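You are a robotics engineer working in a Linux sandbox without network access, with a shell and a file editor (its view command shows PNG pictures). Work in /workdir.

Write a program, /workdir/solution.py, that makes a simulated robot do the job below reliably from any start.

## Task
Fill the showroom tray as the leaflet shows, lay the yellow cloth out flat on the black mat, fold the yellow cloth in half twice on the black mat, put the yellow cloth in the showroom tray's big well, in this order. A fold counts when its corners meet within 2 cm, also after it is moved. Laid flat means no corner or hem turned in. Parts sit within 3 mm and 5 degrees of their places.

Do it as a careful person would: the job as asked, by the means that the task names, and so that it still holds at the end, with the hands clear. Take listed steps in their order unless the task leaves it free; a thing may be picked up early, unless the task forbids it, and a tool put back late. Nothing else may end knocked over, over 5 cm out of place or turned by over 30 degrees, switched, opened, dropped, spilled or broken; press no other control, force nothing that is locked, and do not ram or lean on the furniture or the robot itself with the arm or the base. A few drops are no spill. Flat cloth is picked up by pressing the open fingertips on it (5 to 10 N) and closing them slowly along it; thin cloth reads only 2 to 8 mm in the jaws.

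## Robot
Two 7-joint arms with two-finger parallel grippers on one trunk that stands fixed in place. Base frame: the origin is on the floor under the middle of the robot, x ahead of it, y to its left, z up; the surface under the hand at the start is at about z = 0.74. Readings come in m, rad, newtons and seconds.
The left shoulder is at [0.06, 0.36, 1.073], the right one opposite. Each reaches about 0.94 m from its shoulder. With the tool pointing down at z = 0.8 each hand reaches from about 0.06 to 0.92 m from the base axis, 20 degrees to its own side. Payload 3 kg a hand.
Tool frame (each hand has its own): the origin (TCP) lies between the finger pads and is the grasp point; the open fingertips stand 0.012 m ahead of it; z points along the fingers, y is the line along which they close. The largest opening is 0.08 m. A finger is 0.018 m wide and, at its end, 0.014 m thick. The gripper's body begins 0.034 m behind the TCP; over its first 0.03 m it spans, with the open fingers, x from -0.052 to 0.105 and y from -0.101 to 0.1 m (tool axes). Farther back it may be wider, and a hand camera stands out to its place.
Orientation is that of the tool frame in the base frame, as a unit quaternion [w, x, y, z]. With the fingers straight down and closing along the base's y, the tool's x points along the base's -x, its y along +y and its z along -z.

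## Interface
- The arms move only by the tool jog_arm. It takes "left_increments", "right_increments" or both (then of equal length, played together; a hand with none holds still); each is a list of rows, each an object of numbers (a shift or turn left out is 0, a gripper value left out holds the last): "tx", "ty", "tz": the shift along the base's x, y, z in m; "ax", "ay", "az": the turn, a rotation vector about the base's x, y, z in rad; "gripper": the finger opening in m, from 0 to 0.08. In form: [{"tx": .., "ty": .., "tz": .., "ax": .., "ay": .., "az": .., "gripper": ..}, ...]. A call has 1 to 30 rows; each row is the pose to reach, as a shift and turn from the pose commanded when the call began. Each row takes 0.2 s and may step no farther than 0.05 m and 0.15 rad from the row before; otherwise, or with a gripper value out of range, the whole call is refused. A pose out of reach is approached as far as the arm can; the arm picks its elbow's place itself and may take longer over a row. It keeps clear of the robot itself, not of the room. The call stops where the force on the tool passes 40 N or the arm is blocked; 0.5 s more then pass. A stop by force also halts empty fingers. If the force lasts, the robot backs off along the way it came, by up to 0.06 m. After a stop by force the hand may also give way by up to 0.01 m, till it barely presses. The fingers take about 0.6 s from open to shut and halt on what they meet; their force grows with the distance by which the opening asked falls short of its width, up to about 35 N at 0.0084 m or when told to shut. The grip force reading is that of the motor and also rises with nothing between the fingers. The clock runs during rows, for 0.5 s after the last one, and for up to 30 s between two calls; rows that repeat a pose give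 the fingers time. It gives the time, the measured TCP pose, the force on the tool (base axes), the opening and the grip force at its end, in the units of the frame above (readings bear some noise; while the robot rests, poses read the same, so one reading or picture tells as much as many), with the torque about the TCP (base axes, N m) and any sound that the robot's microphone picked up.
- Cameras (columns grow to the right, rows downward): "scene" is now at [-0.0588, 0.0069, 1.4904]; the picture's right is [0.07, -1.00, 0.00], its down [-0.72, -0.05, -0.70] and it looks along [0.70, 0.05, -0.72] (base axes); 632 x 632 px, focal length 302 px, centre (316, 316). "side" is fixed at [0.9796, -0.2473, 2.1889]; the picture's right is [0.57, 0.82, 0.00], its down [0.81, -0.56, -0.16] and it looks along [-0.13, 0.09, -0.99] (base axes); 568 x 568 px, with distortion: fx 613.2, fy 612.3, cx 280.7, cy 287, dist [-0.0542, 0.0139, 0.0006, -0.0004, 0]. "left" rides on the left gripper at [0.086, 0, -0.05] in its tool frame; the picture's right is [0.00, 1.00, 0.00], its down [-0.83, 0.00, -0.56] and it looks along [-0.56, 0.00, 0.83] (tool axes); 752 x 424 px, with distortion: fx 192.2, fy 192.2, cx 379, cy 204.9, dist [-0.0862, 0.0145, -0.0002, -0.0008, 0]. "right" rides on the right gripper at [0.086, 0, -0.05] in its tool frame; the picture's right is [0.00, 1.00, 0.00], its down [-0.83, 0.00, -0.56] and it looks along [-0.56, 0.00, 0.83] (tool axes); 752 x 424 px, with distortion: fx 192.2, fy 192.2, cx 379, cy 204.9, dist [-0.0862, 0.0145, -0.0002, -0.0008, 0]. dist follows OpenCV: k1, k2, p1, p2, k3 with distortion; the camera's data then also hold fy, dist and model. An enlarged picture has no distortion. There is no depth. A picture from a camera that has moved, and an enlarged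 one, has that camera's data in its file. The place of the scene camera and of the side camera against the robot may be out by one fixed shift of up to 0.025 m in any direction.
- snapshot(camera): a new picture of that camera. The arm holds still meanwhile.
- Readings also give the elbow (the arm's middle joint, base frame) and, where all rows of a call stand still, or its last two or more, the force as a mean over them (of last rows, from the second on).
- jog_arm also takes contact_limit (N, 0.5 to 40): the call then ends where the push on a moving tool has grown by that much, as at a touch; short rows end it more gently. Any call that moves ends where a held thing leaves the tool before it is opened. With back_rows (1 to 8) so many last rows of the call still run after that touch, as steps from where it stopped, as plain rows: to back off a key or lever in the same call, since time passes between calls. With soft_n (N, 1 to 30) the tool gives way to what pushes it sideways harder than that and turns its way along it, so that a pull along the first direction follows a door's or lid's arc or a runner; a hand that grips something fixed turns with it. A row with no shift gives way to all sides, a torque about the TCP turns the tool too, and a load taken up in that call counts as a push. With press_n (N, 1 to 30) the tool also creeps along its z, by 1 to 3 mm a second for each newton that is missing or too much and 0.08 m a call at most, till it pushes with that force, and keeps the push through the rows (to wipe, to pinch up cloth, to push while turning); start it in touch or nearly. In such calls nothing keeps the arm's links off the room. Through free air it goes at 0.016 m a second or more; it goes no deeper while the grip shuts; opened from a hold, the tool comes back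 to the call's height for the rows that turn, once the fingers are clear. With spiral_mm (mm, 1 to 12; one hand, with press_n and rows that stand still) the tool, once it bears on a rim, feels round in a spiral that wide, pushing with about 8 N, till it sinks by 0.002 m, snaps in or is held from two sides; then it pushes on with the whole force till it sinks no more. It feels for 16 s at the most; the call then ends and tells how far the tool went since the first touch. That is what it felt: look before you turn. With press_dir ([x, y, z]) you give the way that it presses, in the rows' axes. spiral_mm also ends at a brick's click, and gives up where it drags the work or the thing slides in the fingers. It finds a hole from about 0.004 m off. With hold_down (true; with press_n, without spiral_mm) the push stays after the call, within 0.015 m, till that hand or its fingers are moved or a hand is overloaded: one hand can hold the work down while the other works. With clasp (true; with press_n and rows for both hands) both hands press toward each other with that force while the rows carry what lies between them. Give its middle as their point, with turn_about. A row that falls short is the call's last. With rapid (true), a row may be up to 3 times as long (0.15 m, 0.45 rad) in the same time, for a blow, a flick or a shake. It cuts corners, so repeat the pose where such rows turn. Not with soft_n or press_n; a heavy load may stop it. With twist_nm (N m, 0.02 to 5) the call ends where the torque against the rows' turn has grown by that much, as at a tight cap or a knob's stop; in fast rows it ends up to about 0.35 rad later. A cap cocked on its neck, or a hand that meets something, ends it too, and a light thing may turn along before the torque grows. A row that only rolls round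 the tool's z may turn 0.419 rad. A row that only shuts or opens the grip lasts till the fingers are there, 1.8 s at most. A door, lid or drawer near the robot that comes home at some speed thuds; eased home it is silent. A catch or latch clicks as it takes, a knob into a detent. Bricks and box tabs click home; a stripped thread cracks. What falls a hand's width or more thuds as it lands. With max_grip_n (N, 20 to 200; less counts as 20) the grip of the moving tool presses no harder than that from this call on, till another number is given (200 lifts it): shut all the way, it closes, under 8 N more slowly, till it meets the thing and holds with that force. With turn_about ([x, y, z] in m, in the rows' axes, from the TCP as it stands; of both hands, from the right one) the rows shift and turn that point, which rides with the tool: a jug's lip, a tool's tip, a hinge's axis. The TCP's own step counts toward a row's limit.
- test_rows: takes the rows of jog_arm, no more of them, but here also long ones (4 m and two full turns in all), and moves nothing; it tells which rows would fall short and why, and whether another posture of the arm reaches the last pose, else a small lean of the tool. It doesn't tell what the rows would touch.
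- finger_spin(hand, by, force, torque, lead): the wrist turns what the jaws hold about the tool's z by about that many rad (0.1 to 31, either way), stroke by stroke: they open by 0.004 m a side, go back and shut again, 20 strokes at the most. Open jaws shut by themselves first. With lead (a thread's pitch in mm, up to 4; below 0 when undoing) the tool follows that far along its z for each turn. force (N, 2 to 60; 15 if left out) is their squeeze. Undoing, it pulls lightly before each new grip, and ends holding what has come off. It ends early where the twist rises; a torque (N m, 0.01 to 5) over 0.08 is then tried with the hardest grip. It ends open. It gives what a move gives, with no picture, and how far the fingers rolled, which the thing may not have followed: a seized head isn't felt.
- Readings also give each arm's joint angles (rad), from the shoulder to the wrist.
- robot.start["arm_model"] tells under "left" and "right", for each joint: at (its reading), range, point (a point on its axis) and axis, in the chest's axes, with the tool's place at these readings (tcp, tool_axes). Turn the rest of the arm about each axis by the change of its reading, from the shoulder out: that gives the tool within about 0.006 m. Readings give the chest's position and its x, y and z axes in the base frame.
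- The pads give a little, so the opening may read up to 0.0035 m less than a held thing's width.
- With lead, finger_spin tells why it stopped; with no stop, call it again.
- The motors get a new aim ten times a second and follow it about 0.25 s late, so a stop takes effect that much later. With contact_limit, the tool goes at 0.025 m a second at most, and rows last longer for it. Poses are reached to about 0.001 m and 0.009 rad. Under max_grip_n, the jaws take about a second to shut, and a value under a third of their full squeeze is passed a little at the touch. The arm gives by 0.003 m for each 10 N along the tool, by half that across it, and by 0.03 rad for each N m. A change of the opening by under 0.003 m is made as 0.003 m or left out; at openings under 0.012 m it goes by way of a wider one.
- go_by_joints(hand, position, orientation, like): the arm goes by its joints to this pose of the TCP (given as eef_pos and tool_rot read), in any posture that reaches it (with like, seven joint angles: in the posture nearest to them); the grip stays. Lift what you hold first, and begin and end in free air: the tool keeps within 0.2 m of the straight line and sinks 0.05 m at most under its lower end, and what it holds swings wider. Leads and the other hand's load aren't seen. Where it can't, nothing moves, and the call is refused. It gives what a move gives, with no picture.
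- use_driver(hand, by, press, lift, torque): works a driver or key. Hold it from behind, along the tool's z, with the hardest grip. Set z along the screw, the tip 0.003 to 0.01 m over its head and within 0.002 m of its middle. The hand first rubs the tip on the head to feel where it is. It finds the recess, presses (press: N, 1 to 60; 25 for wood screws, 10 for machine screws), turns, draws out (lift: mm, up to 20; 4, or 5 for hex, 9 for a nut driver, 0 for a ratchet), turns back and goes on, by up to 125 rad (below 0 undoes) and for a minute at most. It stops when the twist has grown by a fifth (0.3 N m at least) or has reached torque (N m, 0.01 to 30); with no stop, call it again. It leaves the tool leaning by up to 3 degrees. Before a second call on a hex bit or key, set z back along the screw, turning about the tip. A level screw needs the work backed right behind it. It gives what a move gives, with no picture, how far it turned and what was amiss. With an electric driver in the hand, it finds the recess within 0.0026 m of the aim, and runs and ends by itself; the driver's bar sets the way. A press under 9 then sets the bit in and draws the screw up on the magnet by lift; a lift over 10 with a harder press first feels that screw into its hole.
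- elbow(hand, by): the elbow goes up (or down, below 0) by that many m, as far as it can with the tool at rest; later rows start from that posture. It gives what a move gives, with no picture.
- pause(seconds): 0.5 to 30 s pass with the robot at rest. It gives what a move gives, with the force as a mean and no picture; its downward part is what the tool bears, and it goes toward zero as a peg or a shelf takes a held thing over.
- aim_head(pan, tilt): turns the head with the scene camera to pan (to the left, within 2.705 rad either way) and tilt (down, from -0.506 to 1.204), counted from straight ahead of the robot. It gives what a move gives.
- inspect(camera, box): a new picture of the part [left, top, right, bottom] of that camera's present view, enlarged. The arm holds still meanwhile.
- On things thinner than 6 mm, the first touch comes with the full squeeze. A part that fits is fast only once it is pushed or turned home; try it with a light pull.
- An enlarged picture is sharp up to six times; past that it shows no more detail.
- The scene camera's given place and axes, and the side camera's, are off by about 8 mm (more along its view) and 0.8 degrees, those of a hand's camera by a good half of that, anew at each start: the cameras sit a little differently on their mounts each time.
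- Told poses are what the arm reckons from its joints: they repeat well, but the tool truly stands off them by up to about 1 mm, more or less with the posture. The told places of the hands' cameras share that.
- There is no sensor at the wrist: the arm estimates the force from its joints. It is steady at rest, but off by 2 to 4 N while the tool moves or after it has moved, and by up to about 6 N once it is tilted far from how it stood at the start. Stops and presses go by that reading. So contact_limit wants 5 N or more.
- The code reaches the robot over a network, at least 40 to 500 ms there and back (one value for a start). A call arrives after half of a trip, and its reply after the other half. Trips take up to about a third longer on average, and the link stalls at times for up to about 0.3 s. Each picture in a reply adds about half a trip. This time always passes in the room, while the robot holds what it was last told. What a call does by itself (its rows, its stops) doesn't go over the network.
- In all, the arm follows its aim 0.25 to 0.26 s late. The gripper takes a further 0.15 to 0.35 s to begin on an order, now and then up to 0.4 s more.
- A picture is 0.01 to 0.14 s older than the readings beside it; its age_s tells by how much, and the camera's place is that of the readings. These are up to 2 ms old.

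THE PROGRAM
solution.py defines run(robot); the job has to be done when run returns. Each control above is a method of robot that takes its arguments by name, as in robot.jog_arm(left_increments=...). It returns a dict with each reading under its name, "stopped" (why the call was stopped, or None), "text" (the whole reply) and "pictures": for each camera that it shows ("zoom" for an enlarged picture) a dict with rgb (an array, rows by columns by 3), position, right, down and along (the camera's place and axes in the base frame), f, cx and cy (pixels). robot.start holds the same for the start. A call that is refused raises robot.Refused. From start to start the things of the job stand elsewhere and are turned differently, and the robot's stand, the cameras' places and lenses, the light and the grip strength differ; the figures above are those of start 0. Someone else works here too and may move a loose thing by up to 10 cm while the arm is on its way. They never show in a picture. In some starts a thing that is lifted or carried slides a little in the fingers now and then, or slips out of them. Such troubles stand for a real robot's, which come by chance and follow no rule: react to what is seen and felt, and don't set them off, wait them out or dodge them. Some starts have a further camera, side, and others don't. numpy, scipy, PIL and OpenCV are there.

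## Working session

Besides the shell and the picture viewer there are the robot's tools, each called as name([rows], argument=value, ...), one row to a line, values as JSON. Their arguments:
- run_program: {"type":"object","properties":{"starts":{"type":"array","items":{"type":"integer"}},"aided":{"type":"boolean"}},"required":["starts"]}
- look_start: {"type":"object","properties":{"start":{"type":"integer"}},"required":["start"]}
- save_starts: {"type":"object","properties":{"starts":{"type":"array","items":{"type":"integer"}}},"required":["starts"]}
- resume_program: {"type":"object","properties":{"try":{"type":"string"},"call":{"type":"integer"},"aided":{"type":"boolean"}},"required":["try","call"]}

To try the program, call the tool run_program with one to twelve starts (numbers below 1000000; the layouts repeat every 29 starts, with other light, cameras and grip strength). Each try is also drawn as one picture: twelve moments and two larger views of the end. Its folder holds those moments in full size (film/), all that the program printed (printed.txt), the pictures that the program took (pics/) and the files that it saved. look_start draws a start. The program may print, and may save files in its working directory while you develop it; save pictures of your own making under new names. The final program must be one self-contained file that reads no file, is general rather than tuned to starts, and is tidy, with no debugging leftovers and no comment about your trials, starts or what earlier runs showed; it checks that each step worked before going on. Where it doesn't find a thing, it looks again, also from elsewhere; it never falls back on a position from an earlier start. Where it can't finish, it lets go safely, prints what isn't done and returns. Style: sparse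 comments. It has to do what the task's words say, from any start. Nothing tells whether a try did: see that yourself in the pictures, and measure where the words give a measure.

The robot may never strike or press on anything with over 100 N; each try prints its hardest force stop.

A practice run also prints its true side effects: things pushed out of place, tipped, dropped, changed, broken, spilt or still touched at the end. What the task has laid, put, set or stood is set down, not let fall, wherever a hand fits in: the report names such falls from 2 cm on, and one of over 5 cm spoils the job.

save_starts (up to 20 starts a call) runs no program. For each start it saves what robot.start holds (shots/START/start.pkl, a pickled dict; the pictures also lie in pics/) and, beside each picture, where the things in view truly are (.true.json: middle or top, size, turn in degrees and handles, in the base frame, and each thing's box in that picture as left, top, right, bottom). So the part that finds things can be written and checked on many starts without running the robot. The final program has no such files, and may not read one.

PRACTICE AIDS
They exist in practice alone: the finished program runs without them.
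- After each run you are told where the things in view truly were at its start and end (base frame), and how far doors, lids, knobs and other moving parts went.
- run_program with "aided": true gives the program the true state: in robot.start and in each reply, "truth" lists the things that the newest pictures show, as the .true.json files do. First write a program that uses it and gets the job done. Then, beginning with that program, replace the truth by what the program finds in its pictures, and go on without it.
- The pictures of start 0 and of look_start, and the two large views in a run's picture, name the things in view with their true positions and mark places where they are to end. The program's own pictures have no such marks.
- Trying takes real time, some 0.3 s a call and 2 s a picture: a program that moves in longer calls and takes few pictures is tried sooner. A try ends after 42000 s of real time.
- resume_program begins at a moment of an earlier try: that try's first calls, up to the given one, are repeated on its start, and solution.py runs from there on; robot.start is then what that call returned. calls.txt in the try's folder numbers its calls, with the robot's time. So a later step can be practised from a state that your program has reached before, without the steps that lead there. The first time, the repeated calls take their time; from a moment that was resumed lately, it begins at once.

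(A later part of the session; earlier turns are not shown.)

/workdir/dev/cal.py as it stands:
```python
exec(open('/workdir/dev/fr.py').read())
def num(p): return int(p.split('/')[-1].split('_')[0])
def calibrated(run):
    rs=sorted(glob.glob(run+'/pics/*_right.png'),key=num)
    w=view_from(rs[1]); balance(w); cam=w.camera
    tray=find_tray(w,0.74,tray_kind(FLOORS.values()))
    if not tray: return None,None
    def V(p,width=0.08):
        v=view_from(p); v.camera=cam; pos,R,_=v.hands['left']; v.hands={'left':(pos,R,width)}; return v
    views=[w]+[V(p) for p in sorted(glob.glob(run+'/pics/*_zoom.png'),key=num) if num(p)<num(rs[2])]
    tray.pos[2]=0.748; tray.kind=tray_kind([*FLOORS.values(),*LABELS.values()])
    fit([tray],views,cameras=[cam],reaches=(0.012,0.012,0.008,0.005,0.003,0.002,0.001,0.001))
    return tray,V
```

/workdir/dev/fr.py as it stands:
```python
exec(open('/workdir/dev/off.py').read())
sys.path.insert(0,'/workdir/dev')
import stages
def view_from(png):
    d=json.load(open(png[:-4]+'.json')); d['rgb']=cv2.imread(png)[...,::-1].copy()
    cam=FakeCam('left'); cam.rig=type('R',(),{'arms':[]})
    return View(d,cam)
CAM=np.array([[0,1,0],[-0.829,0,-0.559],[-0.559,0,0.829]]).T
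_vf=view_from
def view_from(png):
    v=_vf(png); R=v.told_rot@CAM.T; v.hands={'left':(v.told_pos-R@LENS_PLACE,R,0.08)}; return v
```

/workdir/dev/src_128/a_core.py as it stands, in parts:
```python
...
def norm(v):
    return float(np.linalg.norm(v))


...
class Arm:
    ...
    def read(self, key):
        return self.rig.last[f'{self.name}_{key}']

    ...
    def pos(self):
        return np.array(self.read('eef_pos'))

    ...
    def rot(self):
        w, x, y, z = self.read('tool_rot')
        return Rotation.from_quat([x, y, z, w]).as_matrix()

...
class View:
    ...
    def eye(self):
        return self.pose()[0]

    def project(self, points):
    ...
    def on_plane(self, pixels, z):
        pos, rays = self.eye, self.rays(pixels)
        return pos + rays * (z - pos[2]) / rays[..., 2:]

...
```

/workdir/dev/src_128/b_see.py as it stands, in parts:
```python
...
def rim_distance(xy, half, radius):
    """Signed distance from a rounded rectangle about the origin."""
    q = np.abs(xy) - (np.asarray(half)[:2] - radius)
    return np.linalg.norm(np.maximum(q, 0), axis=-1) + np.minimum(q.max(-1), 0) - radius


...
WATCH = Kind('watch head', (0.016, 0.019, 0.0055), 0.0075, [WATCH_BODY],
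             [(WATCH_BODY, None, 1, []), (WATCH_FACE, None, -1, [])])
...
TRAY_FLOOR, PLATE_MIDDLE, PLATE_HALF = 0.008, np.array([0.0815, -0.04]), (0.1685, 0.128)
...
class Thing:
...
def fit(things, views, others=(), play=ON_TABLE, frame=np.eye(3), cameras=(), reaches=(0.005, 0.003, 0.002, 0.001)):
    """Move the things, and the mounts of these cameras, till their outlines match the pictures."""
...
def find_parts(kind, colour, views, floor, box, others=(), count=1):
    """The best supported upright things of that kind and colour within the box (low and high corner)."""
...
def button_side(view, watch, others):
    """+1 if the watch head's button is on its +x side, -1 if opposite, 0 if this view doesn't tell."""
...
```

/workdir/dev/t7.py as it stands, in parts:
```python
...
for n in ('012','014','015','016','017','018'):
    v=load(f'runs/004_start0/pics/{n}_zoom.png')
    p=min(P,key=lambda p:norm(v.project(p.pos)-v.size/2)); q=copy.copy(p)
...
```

View /tmp/s3.png

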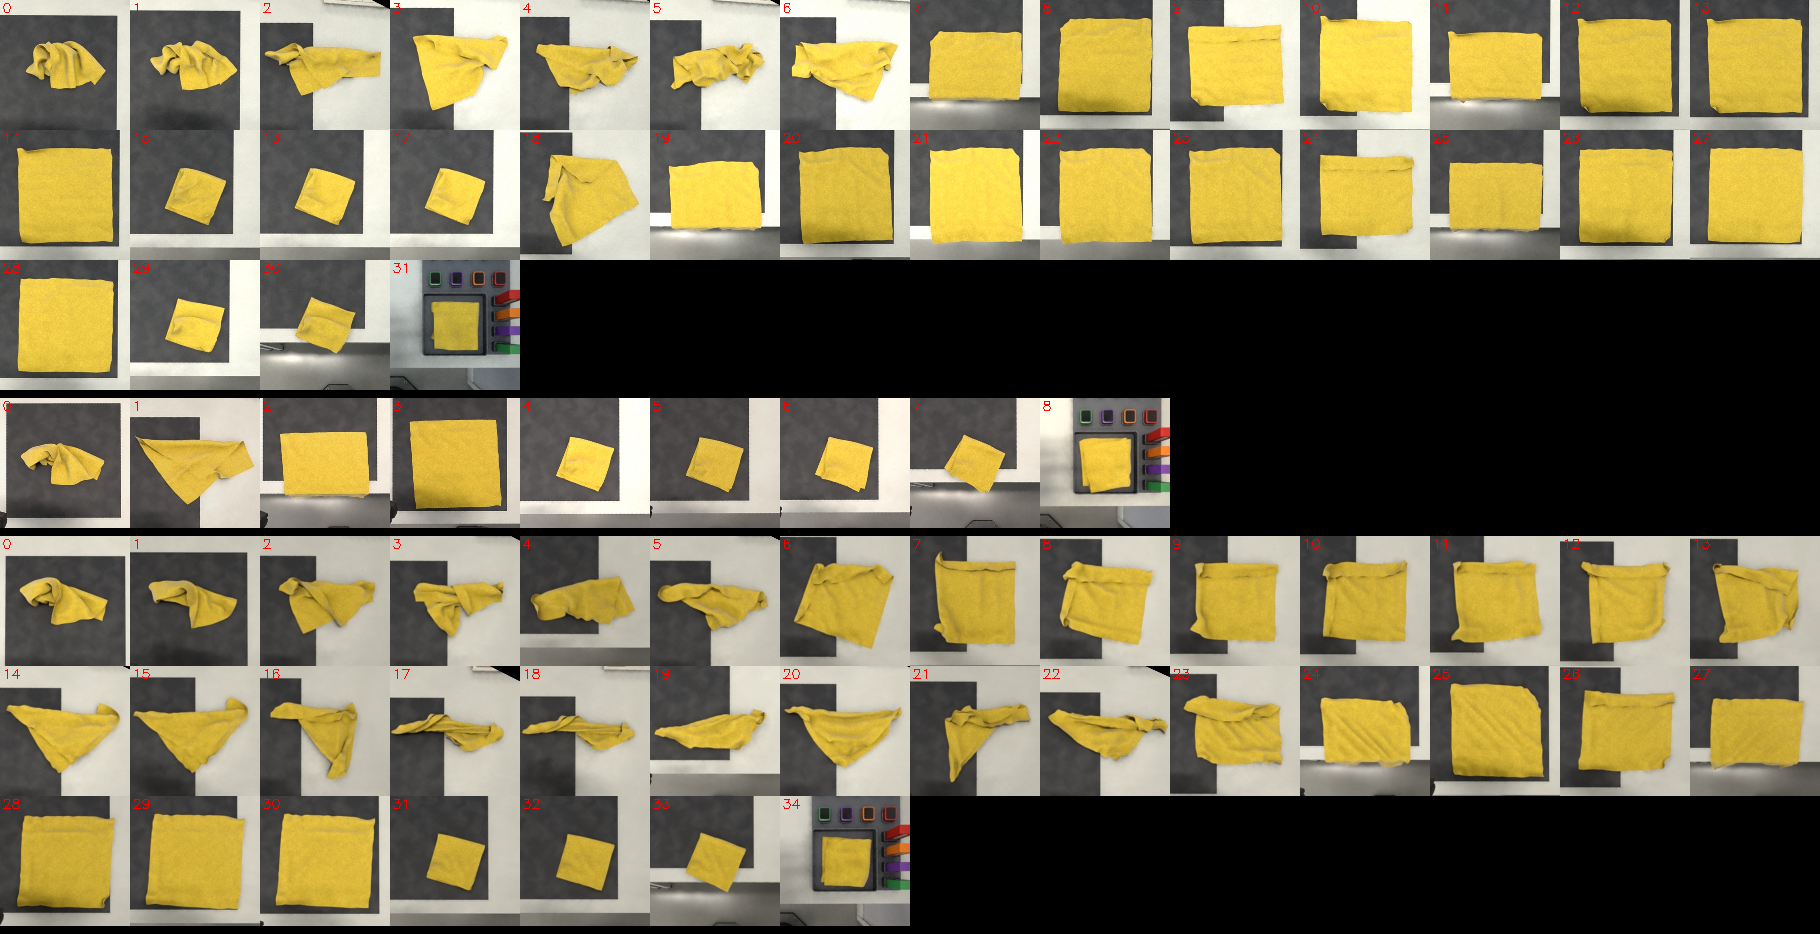

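View /tmp/a281.png

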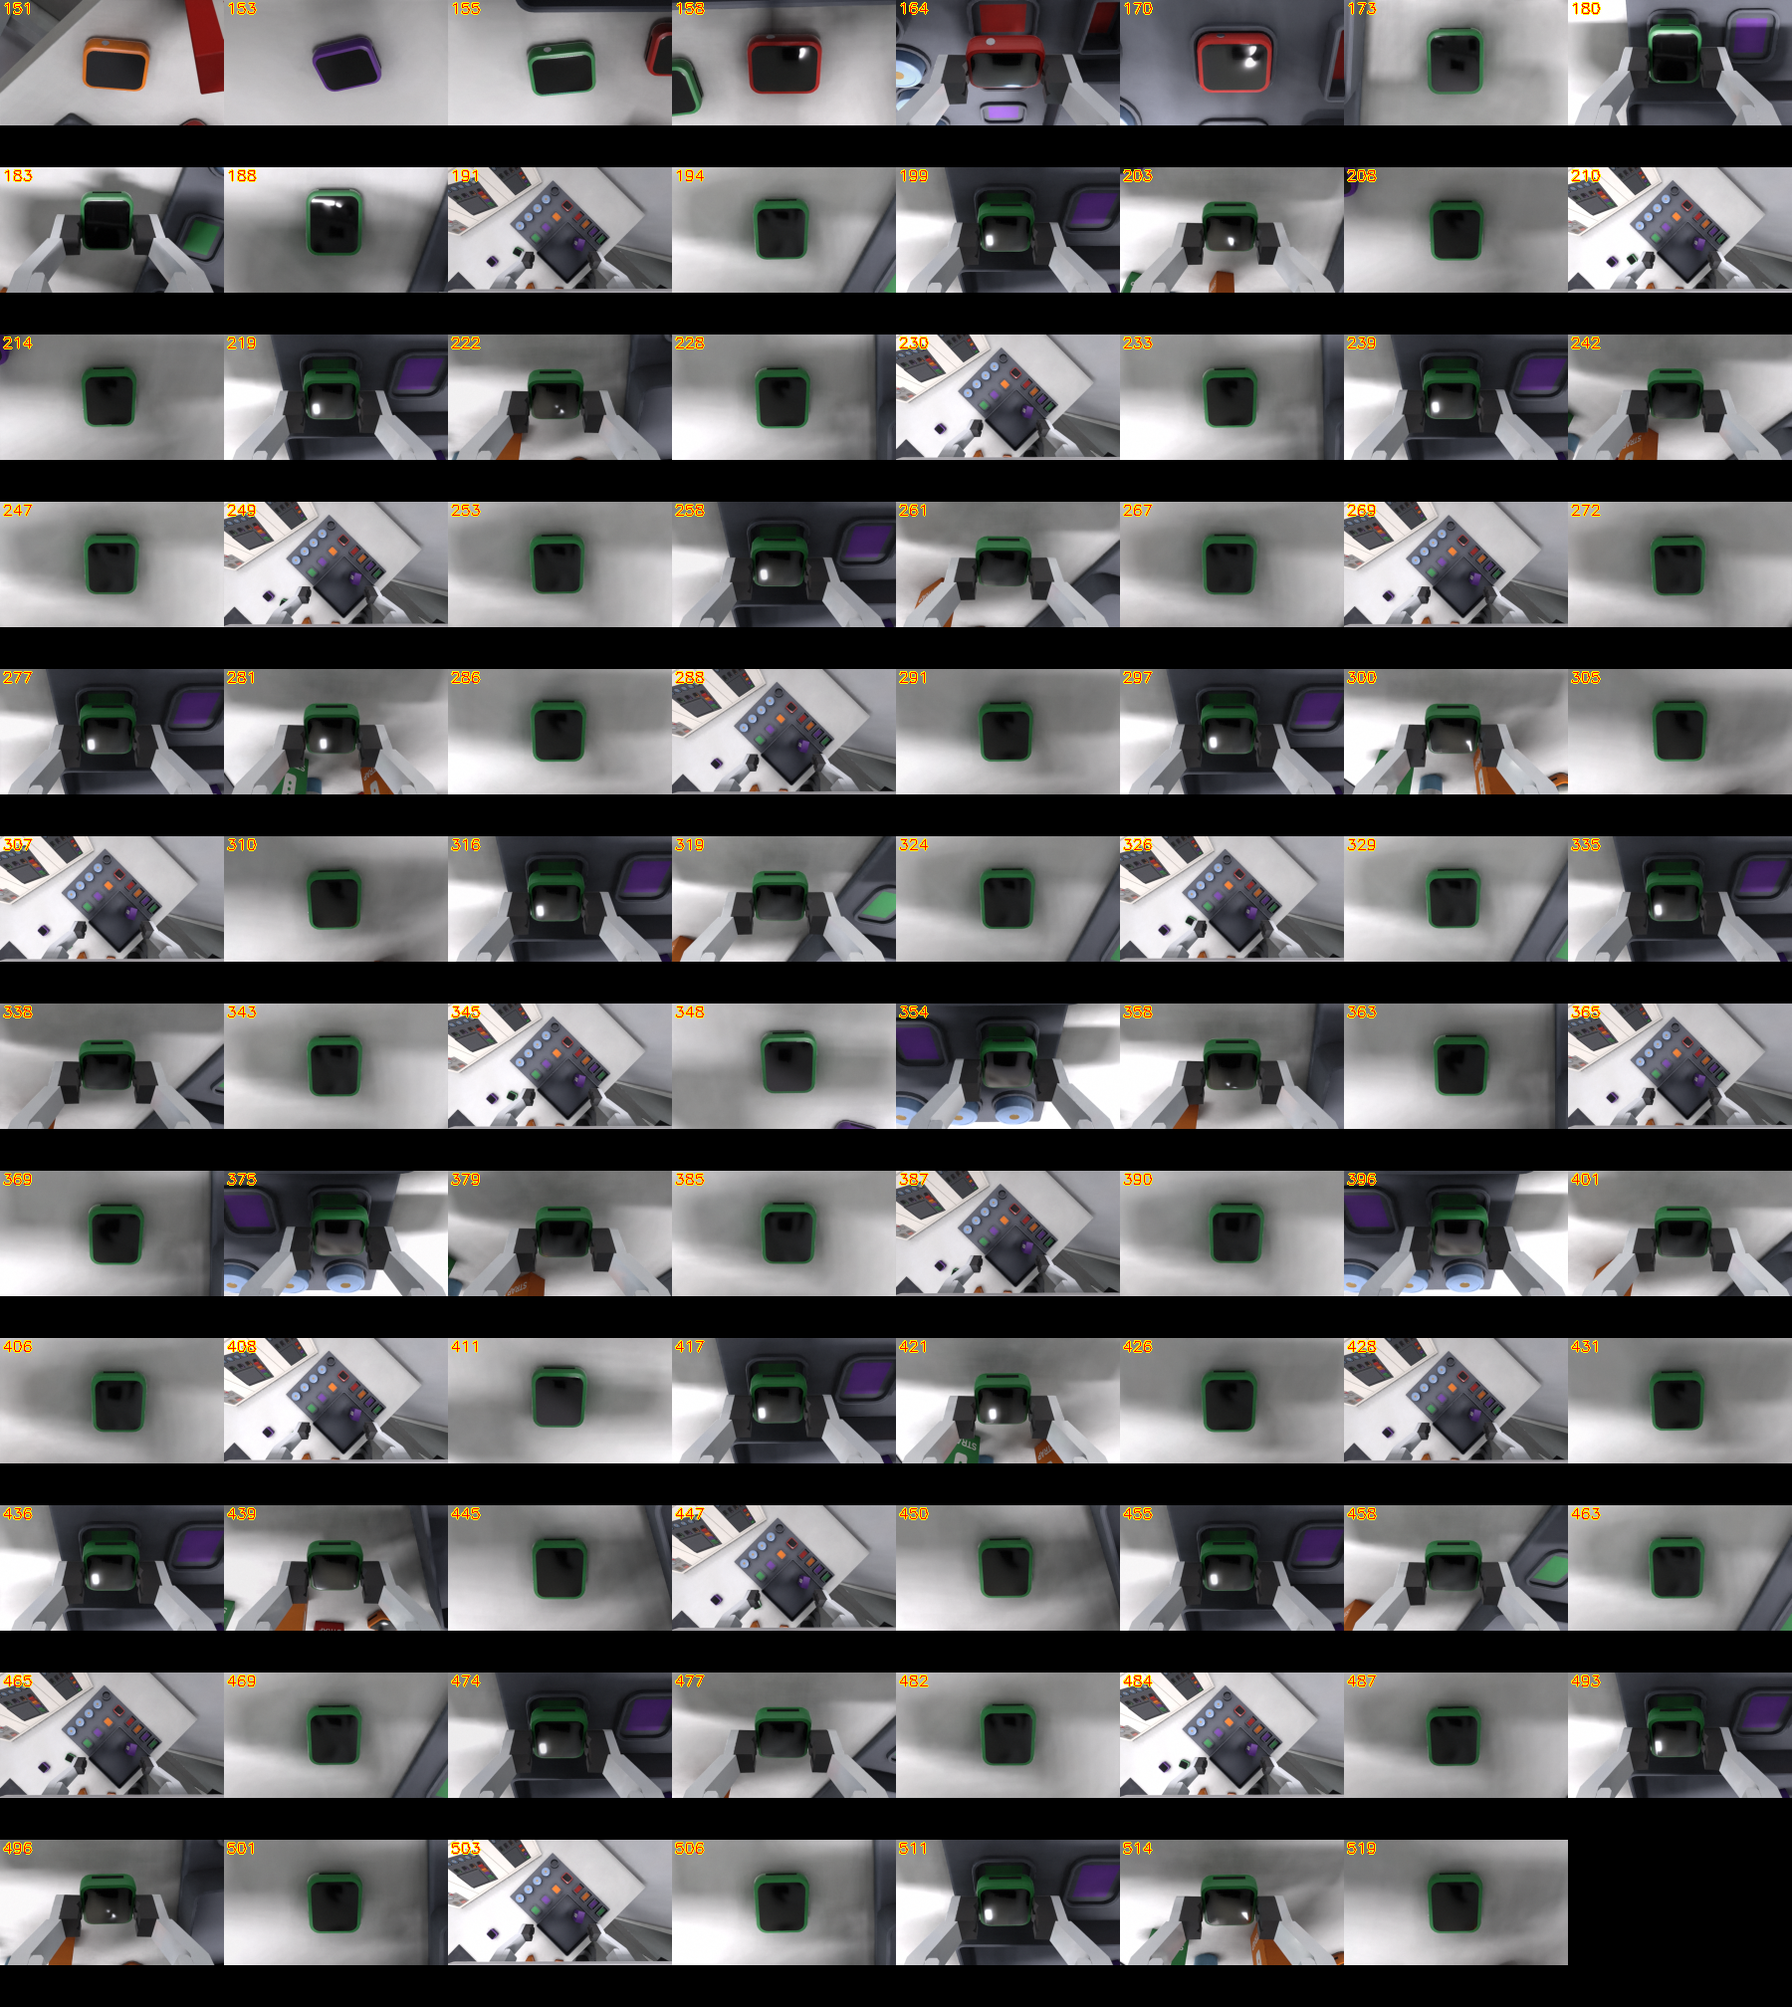

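```bash
cd /workdir && cat > /tmp/t281.py <<'E'
exec(open('/workdir/dev/cal.py').read())
run='runs/128_start281'
tray,V=calibrated(run); print(tray.pos,tray.yaw,tray.support)
def floor(xy): return 0.74+0.008*(rim_distance((xy-tray.pos[:2])@tray.rot[:2,:2]-PLATE_MIDDLE,PLATE_HALF,0)<0)
zs=[p for p in sorted(glob.glob(run+'/pics/*_zoom.png'),key=num) if 34<num(p)<160]
c=np.array([0.703,-0.141])
for p in zs:
    v=V(p); print(num(p),v.eye,v.on_plane(v.size/2,0.745))
_bf=best_fit
def best_fit(g,*a,**k):
    p0=g[0].pos.copy(); t=_bf(g,*a,**k); print('   guess',p0,'->',t.pos,round(t.support,2),t.rot[2]); return t
vs=[V(p) for p in zs[:5]]
close=[v for v in map(V,zs[5:20]) if norm(v.on_plane(v.size/2,0.745)[:2]-c)<0.03 and 0.99<v.eye[2]<1.01]
for use in (vs,close):
  if use:
    t,=find_parts(WATCH,'green',use,floor,(c-0.03,c+0.03)); print(len(use),t.pos,t.support,t.rot[2])
v=V(run+'/pics/155_zoom.png')
for u in (copy.copy(t),Thing(WATCH,'green',[0.703,-0.141,0.7455],t.yaw)):
    fit([u],[v],reaches=(0.005,0.003,0.002,0.001,0.001)); print(u.support,u.yaw,button_side(v,u,[]))
E
python3 /tmp/t281.py
cat > /tmp/c3.py <<'E'
exec(open('/workdir/dev/cal.py').read())
C={273:([[0.702, -0.272, 0.75], [0.691, -0.29, 0.762], [0.702, -0.275, 0.755], [0.703, -0.279, 0.755]],(1018,1038,1081)),
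278:([[0.701, -0.314, 0.749], [0.708, -0.325, 0.749], [0.688, -0.323, 0.752], [0.685, -0.323, 0.751]],(502,530,574)),
279:([[0.708, -0.277, 0.749], [0.696, -0.29, 0.761], [0.702, -0.282, 0.757], [0.703, -0.278, 0.757]],(1084,1100,1142))}
rows=[]
for s,(c,ns) in C.items():
    run=f'runs/128_start{s}'; tray,V=calibrated(run); T=[]
    for n in ns:
        v=V(run+f'/pics/{n}_zoom.png'); im=v.rgb[...,::-1].copy()
        if n==ns[-1]:
            for k,p in enumerate(v.project(np.array(c))): cv2.circle(im,tuple(map(int,p)),3,(0,0,255),-1); cv2.putText(im,str(k),tuple(map(int,p+4)),0,0.5,(255,0,0),1)
        T.append(cv2.resize(im,(620,350)))
    rows.append(np.hstack(T))
cv2.imwrite('/tmp/c3.png',np.vstack(rows))
E
python3 /tmp/c3.py
```

```text
[ 0.6419 -0.2842  0.748 ] -0.004017182667199828 0.9246337
41 [ 0.813  -0.1115  1.0463] [ 0.8145 -0.113   0.745 ]
43 [0.7922 0.0393 1.0466] [0.7938 0.0367 0.745 ]
45 [0.6922 0.0578 1.0464] [0.6944 0.0558 0.745 ]
48 [0.5943 0.0495 1.0463] [0.5957 0.0464 0.745 ]
50 [ 0.6125 -0.1117  1.0466] [ 0.6147 -0.1131  0.745 ]
53 [-0.0636  0.0036  1.4949] [ 0.6653 -0.0362  0.745 ]
57 [0.5678 0.1018 0.9875] [0.6258 0.0397 0.745 ]
59 [0.6907 0.1997 0.9682] [0.6636 0.0252 0.745 ]
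62 [0.6707 0.0394 1.009 ] [0.6674 0.0065 0.745 ]
64 [-0.0636  0.0035  1.4949] [0.6525 0.3158 0.745 ]
68 [ 0.8405 -0.1545  0.9176] [ 0.768  -0.1346  0.745 ]
74 [ 0.9247 -0.2423  0.8514] [ 0.8332 -0.2168  0.745 ]
80 [ 0.9241 -0.2423  0.9273] [ 0.8488 -0.2227  0.745 ]
85 [ 0.6631 -0.0161  0.9182] [ 0.7175 -0.0668  0.745 ]
93 [ 0.906  -0.3267  0.8604] [ 0.8308 -0.2586  0.745 ]
99 [ 0.9069 -0.3261  0.9284] [ 0.8497 -0.273   0.745 ]
102 [ 0.9113 -0.1236  0.9277] [ 0.857  -0.1577  0.745 ]
108 [ 0.8976 -0.3674  0.8806] [ 0.8291 -0.3075  0.745 ]
114 [ 0.8968 -0.3664  0.9374] [ 0.8496 -0.3223  0.745 ]
118 [ 0.639  -0.0348  0.9016] [0.7325 0.0343 0.745 ]
125 [ 0.5661 -0.3869  0.8918] [ 0.7355 -0.277   0.745 ]
130 [ 0.5667 -0.3864  0.9102] [ 0.6686 -0.321   0.745 ]
135 [0.8208 0.1181 0.9272] [0.7667 0.0846 0.745 ]
141 [ 0.8959 -0.4176  0.881 ] [ 0.8283 -0.3567  0.745 ]
146 [ 0.8967 -0.417   0.9379] [ 0.8497 -0.3712  0.745 ]
148 [ 0.6326 -0.3069  0.9226] [ 0.6359 -0.1545  0.745 ]
151 [ 0.4475 -0.0194  0.9215] [ 0.5418 -0.1396  0.745 ]
153 [ 0.7694 -0.1687  0.9218] [ 0.8409 -0.0344  0.745 ]
155 [ 0.725  -0.2925  0.9196] [ 0.7045 -0.1457  0.745 ]
158 [ 0.6356 -0.2443  0.9017] [ 0.6353 -0.1557  0.745 ]
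   guess [ 0.703  -0.1395  0.7455] -> [ 0.7032 -0.1403  0.7455] 0.53 [ 0. -0.  1.]
   guess [ 0.7032 -0.1403  0.7555] -> [ 0.7031 -0.1407  0.7434] 0.7 [-0.1505 -0.0416  0.9877]
5 [ 0.7031 -0.1407  0.7434] 0.69732237 [-0.1505 -0.0416  0.9877]
0.5322581 1.7044744239108347 1
0.7004486 1.703735353233897 -1
```

View /tmp/c3.png

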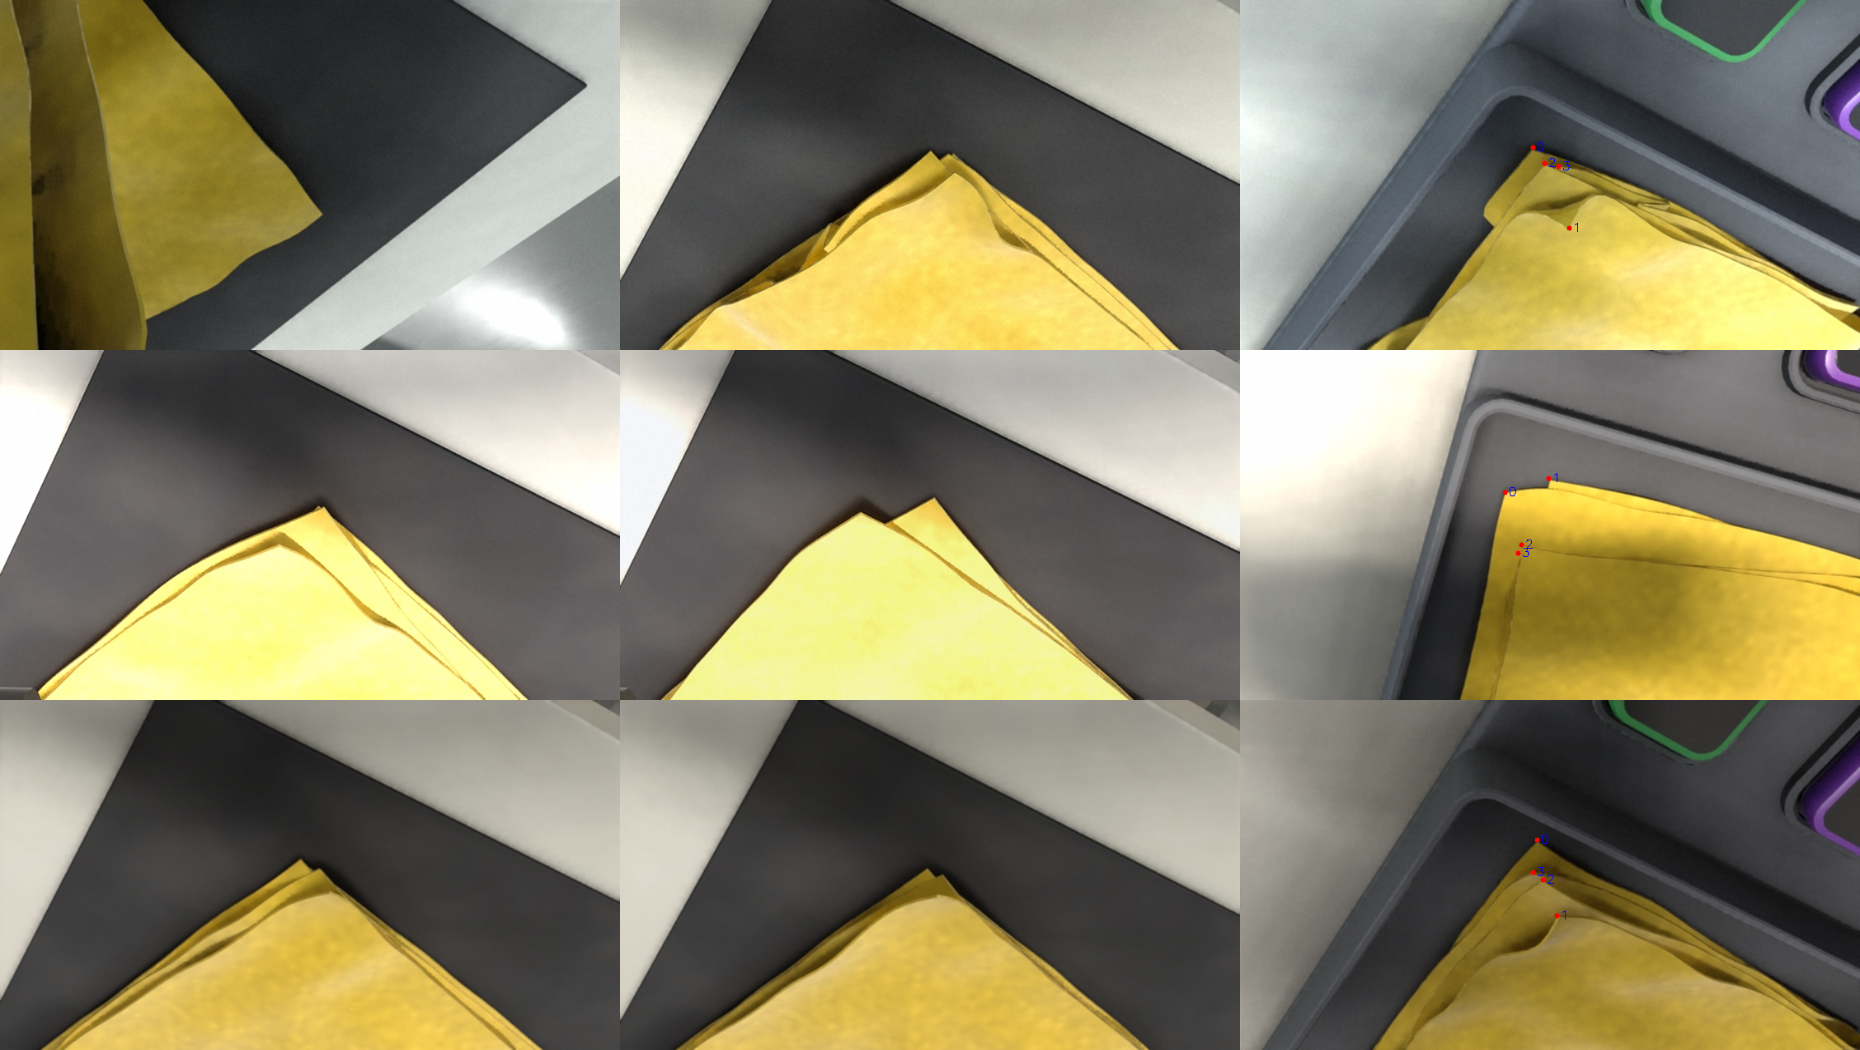

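```bash
cd /workdir && sed -n 1,394p src/e_cloth.py
```

```text
# ---------------------------------------------------------------- seeing the cloth

SIDE, CELL, FRINGE = 0.27, 0.001, 0.002
AHEAD, LEFT = np.eye(2)
Tip = collections.namedtuple('Tip', 'pos inward merit index')
Nook = collections.namedtuple('Nook', 'pos out flaw')  # where two hems would meet, and how badly the cloth falls short there


class Outline:
    """The rim of the yellow area that a view shows at this height, anticlockwise in steps of a millimetre.

    Its corners are the outermost points near right, far right, far left and near left.
    """

    def __init__(self, view, z, middle):
        grid = mesh(middle - 0.33, middle + 0.33, CELL)
        pixels = view.project(np.dstack([grid, np.full(grid.shape[:2], z)]))
        shown = view.sees(pixels, 1) & (sample(hand_mask(view), pixels) == 0)
        mask = ((sample(tint(view, 'yellow'), pixels) > 0.5) & shown).astype(np.uint8)
        mask = cv2.morphologyEx(mask, cv2.MORPH_CLOSE, np.ones((3, 3), np.uint8))
        rims = cv2.findContours(mask, cv2.RETR_EXTERNAL, cv2.CHAIN_APPROX_NONE)[0]
        rim = max(rims, key=cv2.contourArea, default=np.zeros((1, 1, 2), np.int32))
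        self.arm, self.z, self.area = view.camera.arm, z, cv2.contourArea(rim) * CELL ** 2
        self.found = self.area > 0.004
        if not self.found:
            return
        self.middle = grid[cv2.drawContours(0 * mask, [rim], 0, 1, cv2.FILLED) > 0].mean(0)
        self.whole = ndimage.binary_erosion(shown, iterations=3)[rim[:, 0, 1], rim[:, 0, 0]].mean() > 0.98
        loop = grid[rim[:, 0, 1], rim[:, 0, 0]][np.arange(-1, len(rim))]
        run = np.r_[0, np.cumsum(np.linalg.norm(np.diff(ndimage.gaussian_filter1d(loop, 1, axis=0), axis=0), axis=1))]
        self.points = np.stack([np.interp(np.arange(0, run[-1], CELL), run, loop[:, k]) for k in range(2)], -1)
        self.tips = [self.tip(view, k) for k in self.bends(14, 0.5)]
        axis = along(wrap(math.radians(cv2.minAreaRect((self.points / CELL).astype(np.float32))[2]), QUARTER))
        self.corners = np.array([self.points[np.argmax(self.points @ (ahead * axis + left * perp(axis)))]
                                 for ahead, left in ((-1, -1), (1, -1), (1, 1), (-1, 1))])
        hems = np.roll(self.corners, -1, axis=0) - self.corners
        depth = np.min([(self.points - a) @ perp(unit(hem)) for a, hem in zip(self.corners, hems)], axis=0)
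        self.sides, self.dent, self.bulge = np.linalg.norm(hems, axis=1), depth.max(), -depth.min()
        self.across = unit(hems[1] - hems[3])
        self.ahead = -perp(self.across)

    def stretch(self, first, last):
        return self.points[np.arange(first, last + 1) % len(self.points)]

    def bends(self, reach, least):
        back, ahead = (np.roll(self.points, n, axis=0) - self.points for n in (reach, -reach))
        turn = np.arctan2(ahead[:, 0] * back[:, 1] - ahead[:, 1] * back[:, 0], -(ahead * back).sum(1))
        return np.flatnonzero((turn > least) & (turn == ndimage.maximum_filter1d(turn, 2 * reach - 3, mode='wrap')))

    def tip(self, view, k):
        """A bend of the rim, with a merit that tells how much it looks like one of the cloth's own corners."""
        sides, rough = [], 0.0
        for points in (self.stretch(k + 3, k + 28), self.stretch(k - 28, k - 3)):
            _, spread, axes = np.linalg.svd(points - points.mean(0))
            sides.append(axes[0] * np.sign(axes[0] @ (points.mean(0) - self.points[k])))
            rough += spread[1] / 5
        blunt = math.acos(np.clip(sides[0] @ sides[1], -1, 1)) - QUARTER
        patch = self.points[k] + lattice(*[np.linspace(0.006, 0.036, 11)] * 2) @ np.array(sides)
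        light = sample(cv2.blur(view.rgb[..., 0], (3, 3)), view.project(np.c_[patch, np.full(len(patch), self.z)]))
        shade = light.std() / max(light.mean(), 1)
        merit = math.exp(-(blunt / (0.5 if blunt > 0 else 1.0)) ** 2 - (rough / 0.004) ** 2 - (shade / 0.12) ** 2)
        return Tip(self.points[k], unit(sides[0] + sides[1]), merit, k)

    def edge_point(self, direction, start=None):
        """Where a line from the middle leaves the cloth in this direction."""
        offsets = self.points - (self.middle if start is None else start)
        return self.points[np.argmax(offsets @ direction - 30 * np.abs(offsets @ perp(direction)))] - FRINGE * direction

    def against_square(self):
        """How far the rim lies inside the flat cloth that fits it best, and how it fills each corner of that."""
        half, nooks = SIDE / 2 + 0.0005, []
        place = optimize.least_squares(lambda p: rim_distance((self.points - p[:2]) @ rot_z(p[2])[:2, :2], (half, half), 0),
                                       [*self.middle, heading(self.ahead)], loss='cauchy', f_scale=0.002).x
        for k in range(4):
            axes = rot_z(place[2] + (k + 2) * QUARTER)[:2, :2]
            inside = half - (self.points - place[:2]) @ axes
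            far = np.linalg.norm(inside, axis=1)
            near = inside[far < far.min() + 0.05]
            depth = (near - near.min(0)) @ unit([1, 1])
            blunt = np.ptp(near[depth < depth.min() + 0.006] @ unit([1, -1]))
            nooks.append(Nook(place[:2] + axes @ (half - near.min(0)), axes @ unit([1, 1]), far.min() + depth.min() + blunt / 4))
        return -rim_distance(inside - half, (half, half), 0).min(), nooks

    def foothold(self, direction):
        """A spot far out in this direction, and an opening, at which both fingertips stand well on the cloth."""
        rim = self.points.astype(np.float32)
        for opening, ahead in itertools.product((0.07, 0.04, 0.01), np.arange(0.2, -0.01, -0.005)):
            spot, aside = self.middle + ahead * direction, (opening / 2 + 0.007) * perp(direction)
            if all(cv2.pointPolygonTest(rim, tuple(map(float, tip)), True) > 0.02 for tip in (spot - aside, spot + aside)):
                break
        return spot, opening


def top_corner(view, corner, out):
    """The corner of a packet's top layer, which is the smooth area that the first hem bounds."""
    grid = corner[:2] + mesh((-0.05, -0.04), (0.015, 0.04), CELL / 4) @ np.array([out, perp(out)])
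    pixels = view.project(np.dstack([grid, np.full(grid.shape[:2], corner[2])]))
    yellow = sample(tint(view, 'yellow'), pixels) > 0.5
    slope = ndimage.gaussian_gradient_magnitude(np.log(sample(view.rgb, pixels).sum(-1) + 10.0), 1.2)
    inside = np.s_[:40, 120:200]
    areas = ndimage.label(ndimage.binary_opening(yellow & (slope < 0.012 + 2.5 * np.median(slope[inside])), iterations=3))[0]
    top = grid[areas == 1 + np.bincount(areas[inside].ravel(), minlength=2)[1:].argmax()]
    return max(top, key=out.dot, default=grid[0, 0])


def front_edge(view, mat, table):
    """How far ahead the table begins: at the sharpest straight step of colour on this side of the mat."""
    grid = mesh(mat.pos[:2] - [MAT.half[0] + 0.15, 0.15], mat.pos[:2] + [-MAT.half[0] - 0.018, 0.15], 0.002)
    pixels = view.project(np.dstack([grid, np.full(grid.shape[:2], table)]))
    colours = sample(view.rgb, pixels).astype(float)
    clear = view.sees(pixels, 1) & (sample(hand_mask(view), pixels) == 0) & (sample(tint(view, 'yellow'), pixels) < 0.1)
    steps = [norm(np.median(change[both], axis=0)) if both.sum() > 15 else 0
             for change, both in zip(colours[2:] - colours[:-2], clear[2:] & clear[:-2])]
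    return [grid[np.argmax(steps), 0, 0] + 0.001] * (max(steps) > 20)


# ---------------------------------------------------------------- handling the cloth

SPLAY = 0.28  # by which hands that work side by side lean apart
LEVEL = np.array([0, -1.5, 0])  # the tilt that points the fingers ahead
CLAMP = np.array([-QUARTER, -SPLAY, 0])  # the right hand's angles before that tilt
WAY_IN = (0.035, 0.07, 0.16, 0), (0.045, 0.07, 0.14, 0.5), (0.045, 0.06, 0.11, 1), (0.045, 0.015, -0.007, 1), (0, 0, -0.007, 1)
PLOUGH = (0, 0.002), (0.01, 0.002), (0.028, 0.008), (0.04, 0.005), (0.05, 0.002)
PACKET_OVER = 0.036  # how far the packet's corners hang over the table's edge to be clamped


class Hands:
    """Moves with cloth in the fingers. A grip is the fingertips' offset from the held middle, and the hand's angles."""

    def __init__(self, room):
        self.room, self.rig = room, room.rig
        self.surface, self.push = room.mat.pos[2], 0
        self.bench = np.array([room.mat.pos[0] - 0.05, max(0.03, room.tray.pos[1] + 0.27)])

    def toe(self, arm, spot, yaw, pitches):
        """The pose with the fingertips' lowest edge on this spot, at the first of these pitches in reach."""
        for pitch in pitches:
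            toe = tool_rot([yaw, pitch, 0]) @ [-0.009 * np.sign(pitch), 0, TIP]
            pose = arm.unwrap(np.r_[at(spot, self.surface + 0.001) - toe, yaw, pitch, 0])
            if min(arm.slack([pose, raised(pose, 0.05)])) > 0.008:
                return pose
        return None

    def held(self, grips, middle, rise, tilt=0 * UP):
        """Poses for these grips; a hand leans toward its shoulder as far as it must to get there."""
        poses = {}
        for arm, (offset, angles) in grips.items():
            point, axis = at(middle + offset, self.surface + rise), at(perp(along(arm.azimuth(middle + offset))), 0)
            for lean in np.arange(0, 0.31 + min(3 * rise, 0.4) + max(tilt @ axis, 0), 0.05):
                rot = rot_vec(-lean * axis) @ rot_vec(tilt) @ tool_rot(angles)
                poses[arm] = np.r_[point - TIP * rot[:, 2], tool_angles(rot, angles[0])]
                if arm.slack(poses[arm]) > 0.015:
                    break
        return poses

    def fits(self, poses):
        return all(pose is not None and arm.slack(pose) > 0.005 and
                   min(self.room.gaps(arm, raised(pose, 0.004), 0.04, self.room.parts).values()) > 0
                   for arm, pose in poses.items())

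    def grips(self, arms):
        """The held middle and the grips, as the hands stand."""
        tips = {arm: (arm.pos + TIP * arm.rot[:, 2])[:2] for arm in arms}
        middle = np.mean(list(tips.values()), axis=0)
        return middle, {arm: (tips[arm] - middle, arm.angles.copy()) for arm in arms}

    @staticmethod
    def turned(grips, by):
        return {arm: (rot_z(by)[:2, :2] @ offset, angles + [by, 0, 0]) for arm, (offset, angles) in grips.items()}

    def rise(self, arms, by=0.1):
        return self.rig.go({arm: [raised(arm.pose, min(by, 0.02)), raised(arm.pose, by)] for arm in arms}, speed=0.1)

    def withdraw(self):
        """Bring both hands up and well apart."""
        rig = self.rig
        low = [arm for arm in rig.arms if arm.pos[2] < self.surface + 0.1]
        if low:
            self.rise(low)
        line = (rig.left.pos - rig.right.pos)[:2]
        if line[1] < 0.3:
            rig.go({arm: [moved(arm.pose, arm.side * (0.02 * unit(line) + aside * LEFT), aside / 5) for aside in (0, 0.12)]
                    for arm in rig.arms})

    def approach(self, poses, opening):
        """Bring the open hands over these poses; tell whether they got there."""
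        room, rig = self.room, self.rig
        self.withdraw()
        for arm in rig.arms:
            if arm not in poses:
                room.park(arm)
        for arm, pose in poses.items():
            if not room.travel(arm, moved(pose, arm.side * 0.12 * LEFT * (len(poses) - 1), 0.13), opening):
                return False
        return rig.go({arm: [raised(pose, 0.06)] for arm, pose in poses.items()}, opening=opening)

    def land(self, poses, force):
        """Press the fingertips down with this force, over and above what the arms read in free air."""
        if not self.rig.go({arm: [raised(pose, 0.006)] for arm, pose in poses.items()}, speed=0.07):
            return False
        self.push = force + float(np.clip(max(arm.read('ft_force')[2] for arm in poses), 0, 5))
        for _ in range(3):
            self.press(poses, [next(iter(poses)).opening] * 5)
            note('landed', self.push, poses)
            if min(arm.read('ft_force')[2] for arm in poses) > self.push - 2.5:
                break
        return not self.rig.last['stopped']

    def jaws(self, arms, openings, shift=0 * UP, **options):
        rows = [dict(zip(('gripper', 'tx', 'ty', 'tz'), map(float, (opening, *(shift * k / len(openings))))))
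                for k, opening in enumerate(openings, 1)]
        for arm in arms:
            arm.opening = float(openings[-1])
        return self.rig.jog(dict.fromkeys(arms, rows), max_grip_n=200, **options)

    def press(self, arms, openings):
        return self.jaws(arms, openings, press_n=self.push, press_dir=[0, 0, -1])

    def rub(self, arm, *shifts):
        """Move the landed fingertips slowly along, pressing."""
        return arm.go(*[moved(arm.pose, shift) for shift in shifts], speed=0.025, press_n=self.push, press_dir=[0, 0, -1])

    def shut(self, arms):
        """Close the landed fingers slowly, and lift them clear."""
        if self.press(arms, np.r_[np.arange(next(iter(arms)).opening, 0, -0.005)[1:], 0, 0, 0])['stopped']:
            self.press(arms, [0] * 4)
        self.rise(arms, 0.012)
        note('pinched', *[arm.width for arm in arms])

    def pinch(self, poses, toward=None):
        """Gather the top layer between the fingertips; a hand that misses tries again, a little toward that point."""
        empty, opening = poses, 0.04
        if not self.approach(poses, opening):
            return False
        for force in (5.5, 7.5, 9):
            if not self.land(empty, force):
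                break
            self.shut(empty)
            empty = {arm: pose if toward is None else moved(pose, 0.012 * unit(toward - pose[:2]))
                     for arm, pose in empty.items() if not self.holds(arm)}
            if not empty:
                return True
            for arm in empty:
                arm.grip(opening)
        self.let_go(poses)
        return False

    @staticmethod
    def holds(arm):
        return 0.0008 < arm.width < 0.02

    def let_go(self, arms):
        self.jaws(arms, np.maximum((0.012, 0.02, 0.025, 0.025, 0.025), max(arm.opening for arm in arms)))
        self.rise(arms, 0.05)
        self.rig.go({arm: [raised(arm.pose, 0.05)] for arm in arms}, speed=0.05, opening=0.08)

    def carry(self, grips, *place, **options):
        """Take the held cloth to this middle, rise and tilt; if that fails, put it down."""
        poses = self.held(grips, *place)
        for _ in range(3):
            self.rig.go({arm: [pose] for arm, pose in poses.items()}, **options)
            if not all(map(self.holds, grips)):
                break
            if 'contact_limit' in options or all(norm(arm.pos - pose[:3]) < 0.015 for arm, pose in poses.items()):
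                return True
            if not any(arm.lost for arm in grips):
                break
        note('carry failed', self.rig.last['stopped'], *[arm.width for arm in grips])
        self.put_down(list(grips))
        return False

    def put_down(self, arms):
        """Feel the way down to the free part of the table with whatever is still held, and let go."""
        if any(map(self.holds, arms)):
            middle = self.grips(arms)[0]
            shift, drop = np.maximum(self.bench - middle, (-1, 0)), self.surface + 0.05 - min(arm.pos[2] for arm in arms)
            lift = (0.25 + drop) * (self.room.off_tray(middle) < 0.05)
            for step in (at(0 * shift, lift), at(shift + 0.04 * AHEAD, 0), at(-0.12 * AHEAD, drop - lift)):
                self.rig.go({arm: [arm.pose + np.r_[step, 0, 0, 0]] for arm in arms}, speed=0.05, contact_limit=12)
        self.let_go(arms)

    def lay(self, grips, end, way, length, tilt):
        """Lay the hanging cloth out behind the hands, which go that way to the end."""
        return self.follow(grips, end, way, (-length - 0.04, length + 0.01, tilt), (0.03 - length, length - 0.025, tilt),
                           (-0.025, 0.022, tilt / 2), (0, 0.009, 0))

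    def follow(self, grips, origin, way, *path):
        """Carry the cloth through these steps: distance that way from the origin, rise, and tilt of the hands."""
        return all(self.carry(grips, origin + ahead * way, rise, tilt * at(perp(way), 0), speed=0.08) for ahead, rise, tilt in path)

    def clamp(self, spot):
        """Take all layers that overhang the table's edge here between the level fingers of the right hand."""
        arm, brink = self.rig.right, np.array([self.room.front - 0.003, spot[1]])
        way_in = [self.held({arm: (-np.array(short), CLAMP)}, brink, rise, tilt * LEVEL)[arm] for *short, rise, tilt in WAY_IN]
        if arm.go(*way_in[:-1], speed=0.12, opening=0.08) and arm.go(way_in[-1], speed=0.04, contact_limit=12):
            note('open', self)
            # The lower finger draws back as it rises, so that it lifts the drooping corners without turning them under.
            self.jaws([arm], np.linspace(0.075, 0.02, 12), at(spot - brink, 0.008))
            self.jaws([arm], (0.015, 0.01, 0.005, 0, 0, 0))
            note('open', self)
            if self.holds(arm):
                return True
        arm.grip(0.08)
        arm.go(*[pose for pose in way_in[-2::-1] if pose[2] > arm.pos[2] - 0.02], speed=0.12)
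        return False

    def hoist(self, arms, rise, aside=0.0):
        """Lift the clamped cloth, and turn the right hand's fingers down on the way; tell the held middle and the grips."""
        (middle, grips), right = self.grips(arms), self.rig.right
        for ahead, up, tilt in ((0.01, 0.05, 1), (0.06, 0.12, 0.5), (0.1, rise, 0)):
            grips[right] = grips[right][0], tool_angles(rot_vec(tilt * LEVEL) @ tool_rot(CLAMP), CLAMP[0])
            if not self.carry(grips, middle + [ahead, aside * (1 - tilt) ** 3], up, speed=0.07):
                return middle, None
        return middle, grips

    def unclamp(self, arms, way, stroke=0.0):
        """Let go so that the clamped flap falls that way, pat it down, and stroke its upper layers out this far."""
        right = self.rig.right
        flap = moved(right.pose, 0.018 * way, -0.004)
        self.jaws(arms, (0.012, 0.02, 0.03, 0.03, 0.03))
        note('open', self)
        self.rig.go({arm: [moved(arm.pose, ahead * way * (arm is right), up) for ahead, up in ((0.015, 0.01), (0.035, 0.05))]
                     for arm in arms}, speed=0.04)
        note('open', self)
        self.rig.go({arm: [raised(flap, 0.054) if arm is right else moved(arm.pose, 0.04 * LEFT)] for arm in arms}, speed=0.04, opening=0)
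        self.land({right: flap}, 4)
        note('open', self)
        if stroke:
            self.rub(right, stroke * way)
        right.go(raised(right.pose, 0.05), speed=0.05)
        self.jaws(arms, [0.08])

    def slide(self, spot, opening, shift):
        """Draw the cloth along under the open fingertips."""
        for pitch, arm, turn in itertools.product((0, 0.15, 0.3, 0.45, 0.6), self.rig.arms, (0, math.pi)):
            start, end = (self.toe(arm, p, heading(shift) + turn, [pitch]) for p in (spot, spot + shift + 0.008 * unit(shift)))
            if self.fits({arm: start}) and self.fits({arm: end}) and abs(start[3] - end[3]) < 1:
                if not (self.approach({arm: start}, opening) and self.land({arm: start}, 4.5)):
                    return False
                self.rub(arm, shift + 0.008 * unit(shift), shift)
                return self.rise([arm], 0.06)
        return False


class Folder(Hands):
    def __init__(self, room):
        super().__init__(room)
        self.where = room.mat.pos[:2]
        self.home, self.mat_corner = self.where - [0.03, 0.033], self.where - MAT.half[:2]
        self.rucks, self.missed, self.areas, self.uncurled = [], [], [], []
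        self.folds = self.moves = self.lays = self.packets = 0
        self.over_edge = self.laid = self.folded = False
        self.chance = np.random.default_rng(0)

    # -- looking

    def view_of(self, spot):
        """A picture from straight above, clear of the fingers."""
        room, rig = self.room, self.rig
        arm = rig.left if spot[1] > room.tray.pos[1] + 0.2 else rig.right
        self.withdraw()
        room.park(rig.other(arm))
        yaw = arm.azimuth(spot) - 1.3 * (arm is rig.right)
        eye = at(spot - 0.1 * along(yaw), self.surface + 0.35)
        room.travel(arm, np.r_[eye - tool_rot([yaw, 0.6, 0]) @ LENS_PLACE, yaw, 0.6, 0], 0.08)
        return arm.camera.zoom(cube(at(spot, self.surface), [0.24, 0.24, 0]))

    def look(self):
        room = self.room
        for self.where in (self.where, room.mat.pos[:2], self.bench, room.tray.pos[:2]):
            for _ in range(3):
                view = self.view_of(self.where)
                cloth = Outline(view, room.floor(self.where) + 0.004, self.where)
                room.fronts += front_edge(view, room.mat, room.table)
                if not cloth.found:
                    break
                off, self.where = norm(cloth.middle - self.where), cloth.middle
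                if cloth.whole and off < 0.1:
                    break
            if cloth.found:
                note('look', cloth, self)
                return cloth
        raise Trouble('the cloth was not found')

    def hanging(self, middle, rise):
        """The length and the area of the cloth as it hangs from the hands, seen from the head."""
        points = lattice([middle[0]], middle[1] + np.arange(-0.2, 0.2, 0.004), self.surface + np.arange(rise, 0, -0.004))
        view = self.rig.head.zoom(points)
        mask = sample(tint(view, 'yellow'), view.project(points)).reshape(100, -1) > 0.5
        note('hanging', view)
        return 0.004 * np.sum(mask.sum(0) > 10), 0.004 ** 2 * mask.sum()
```

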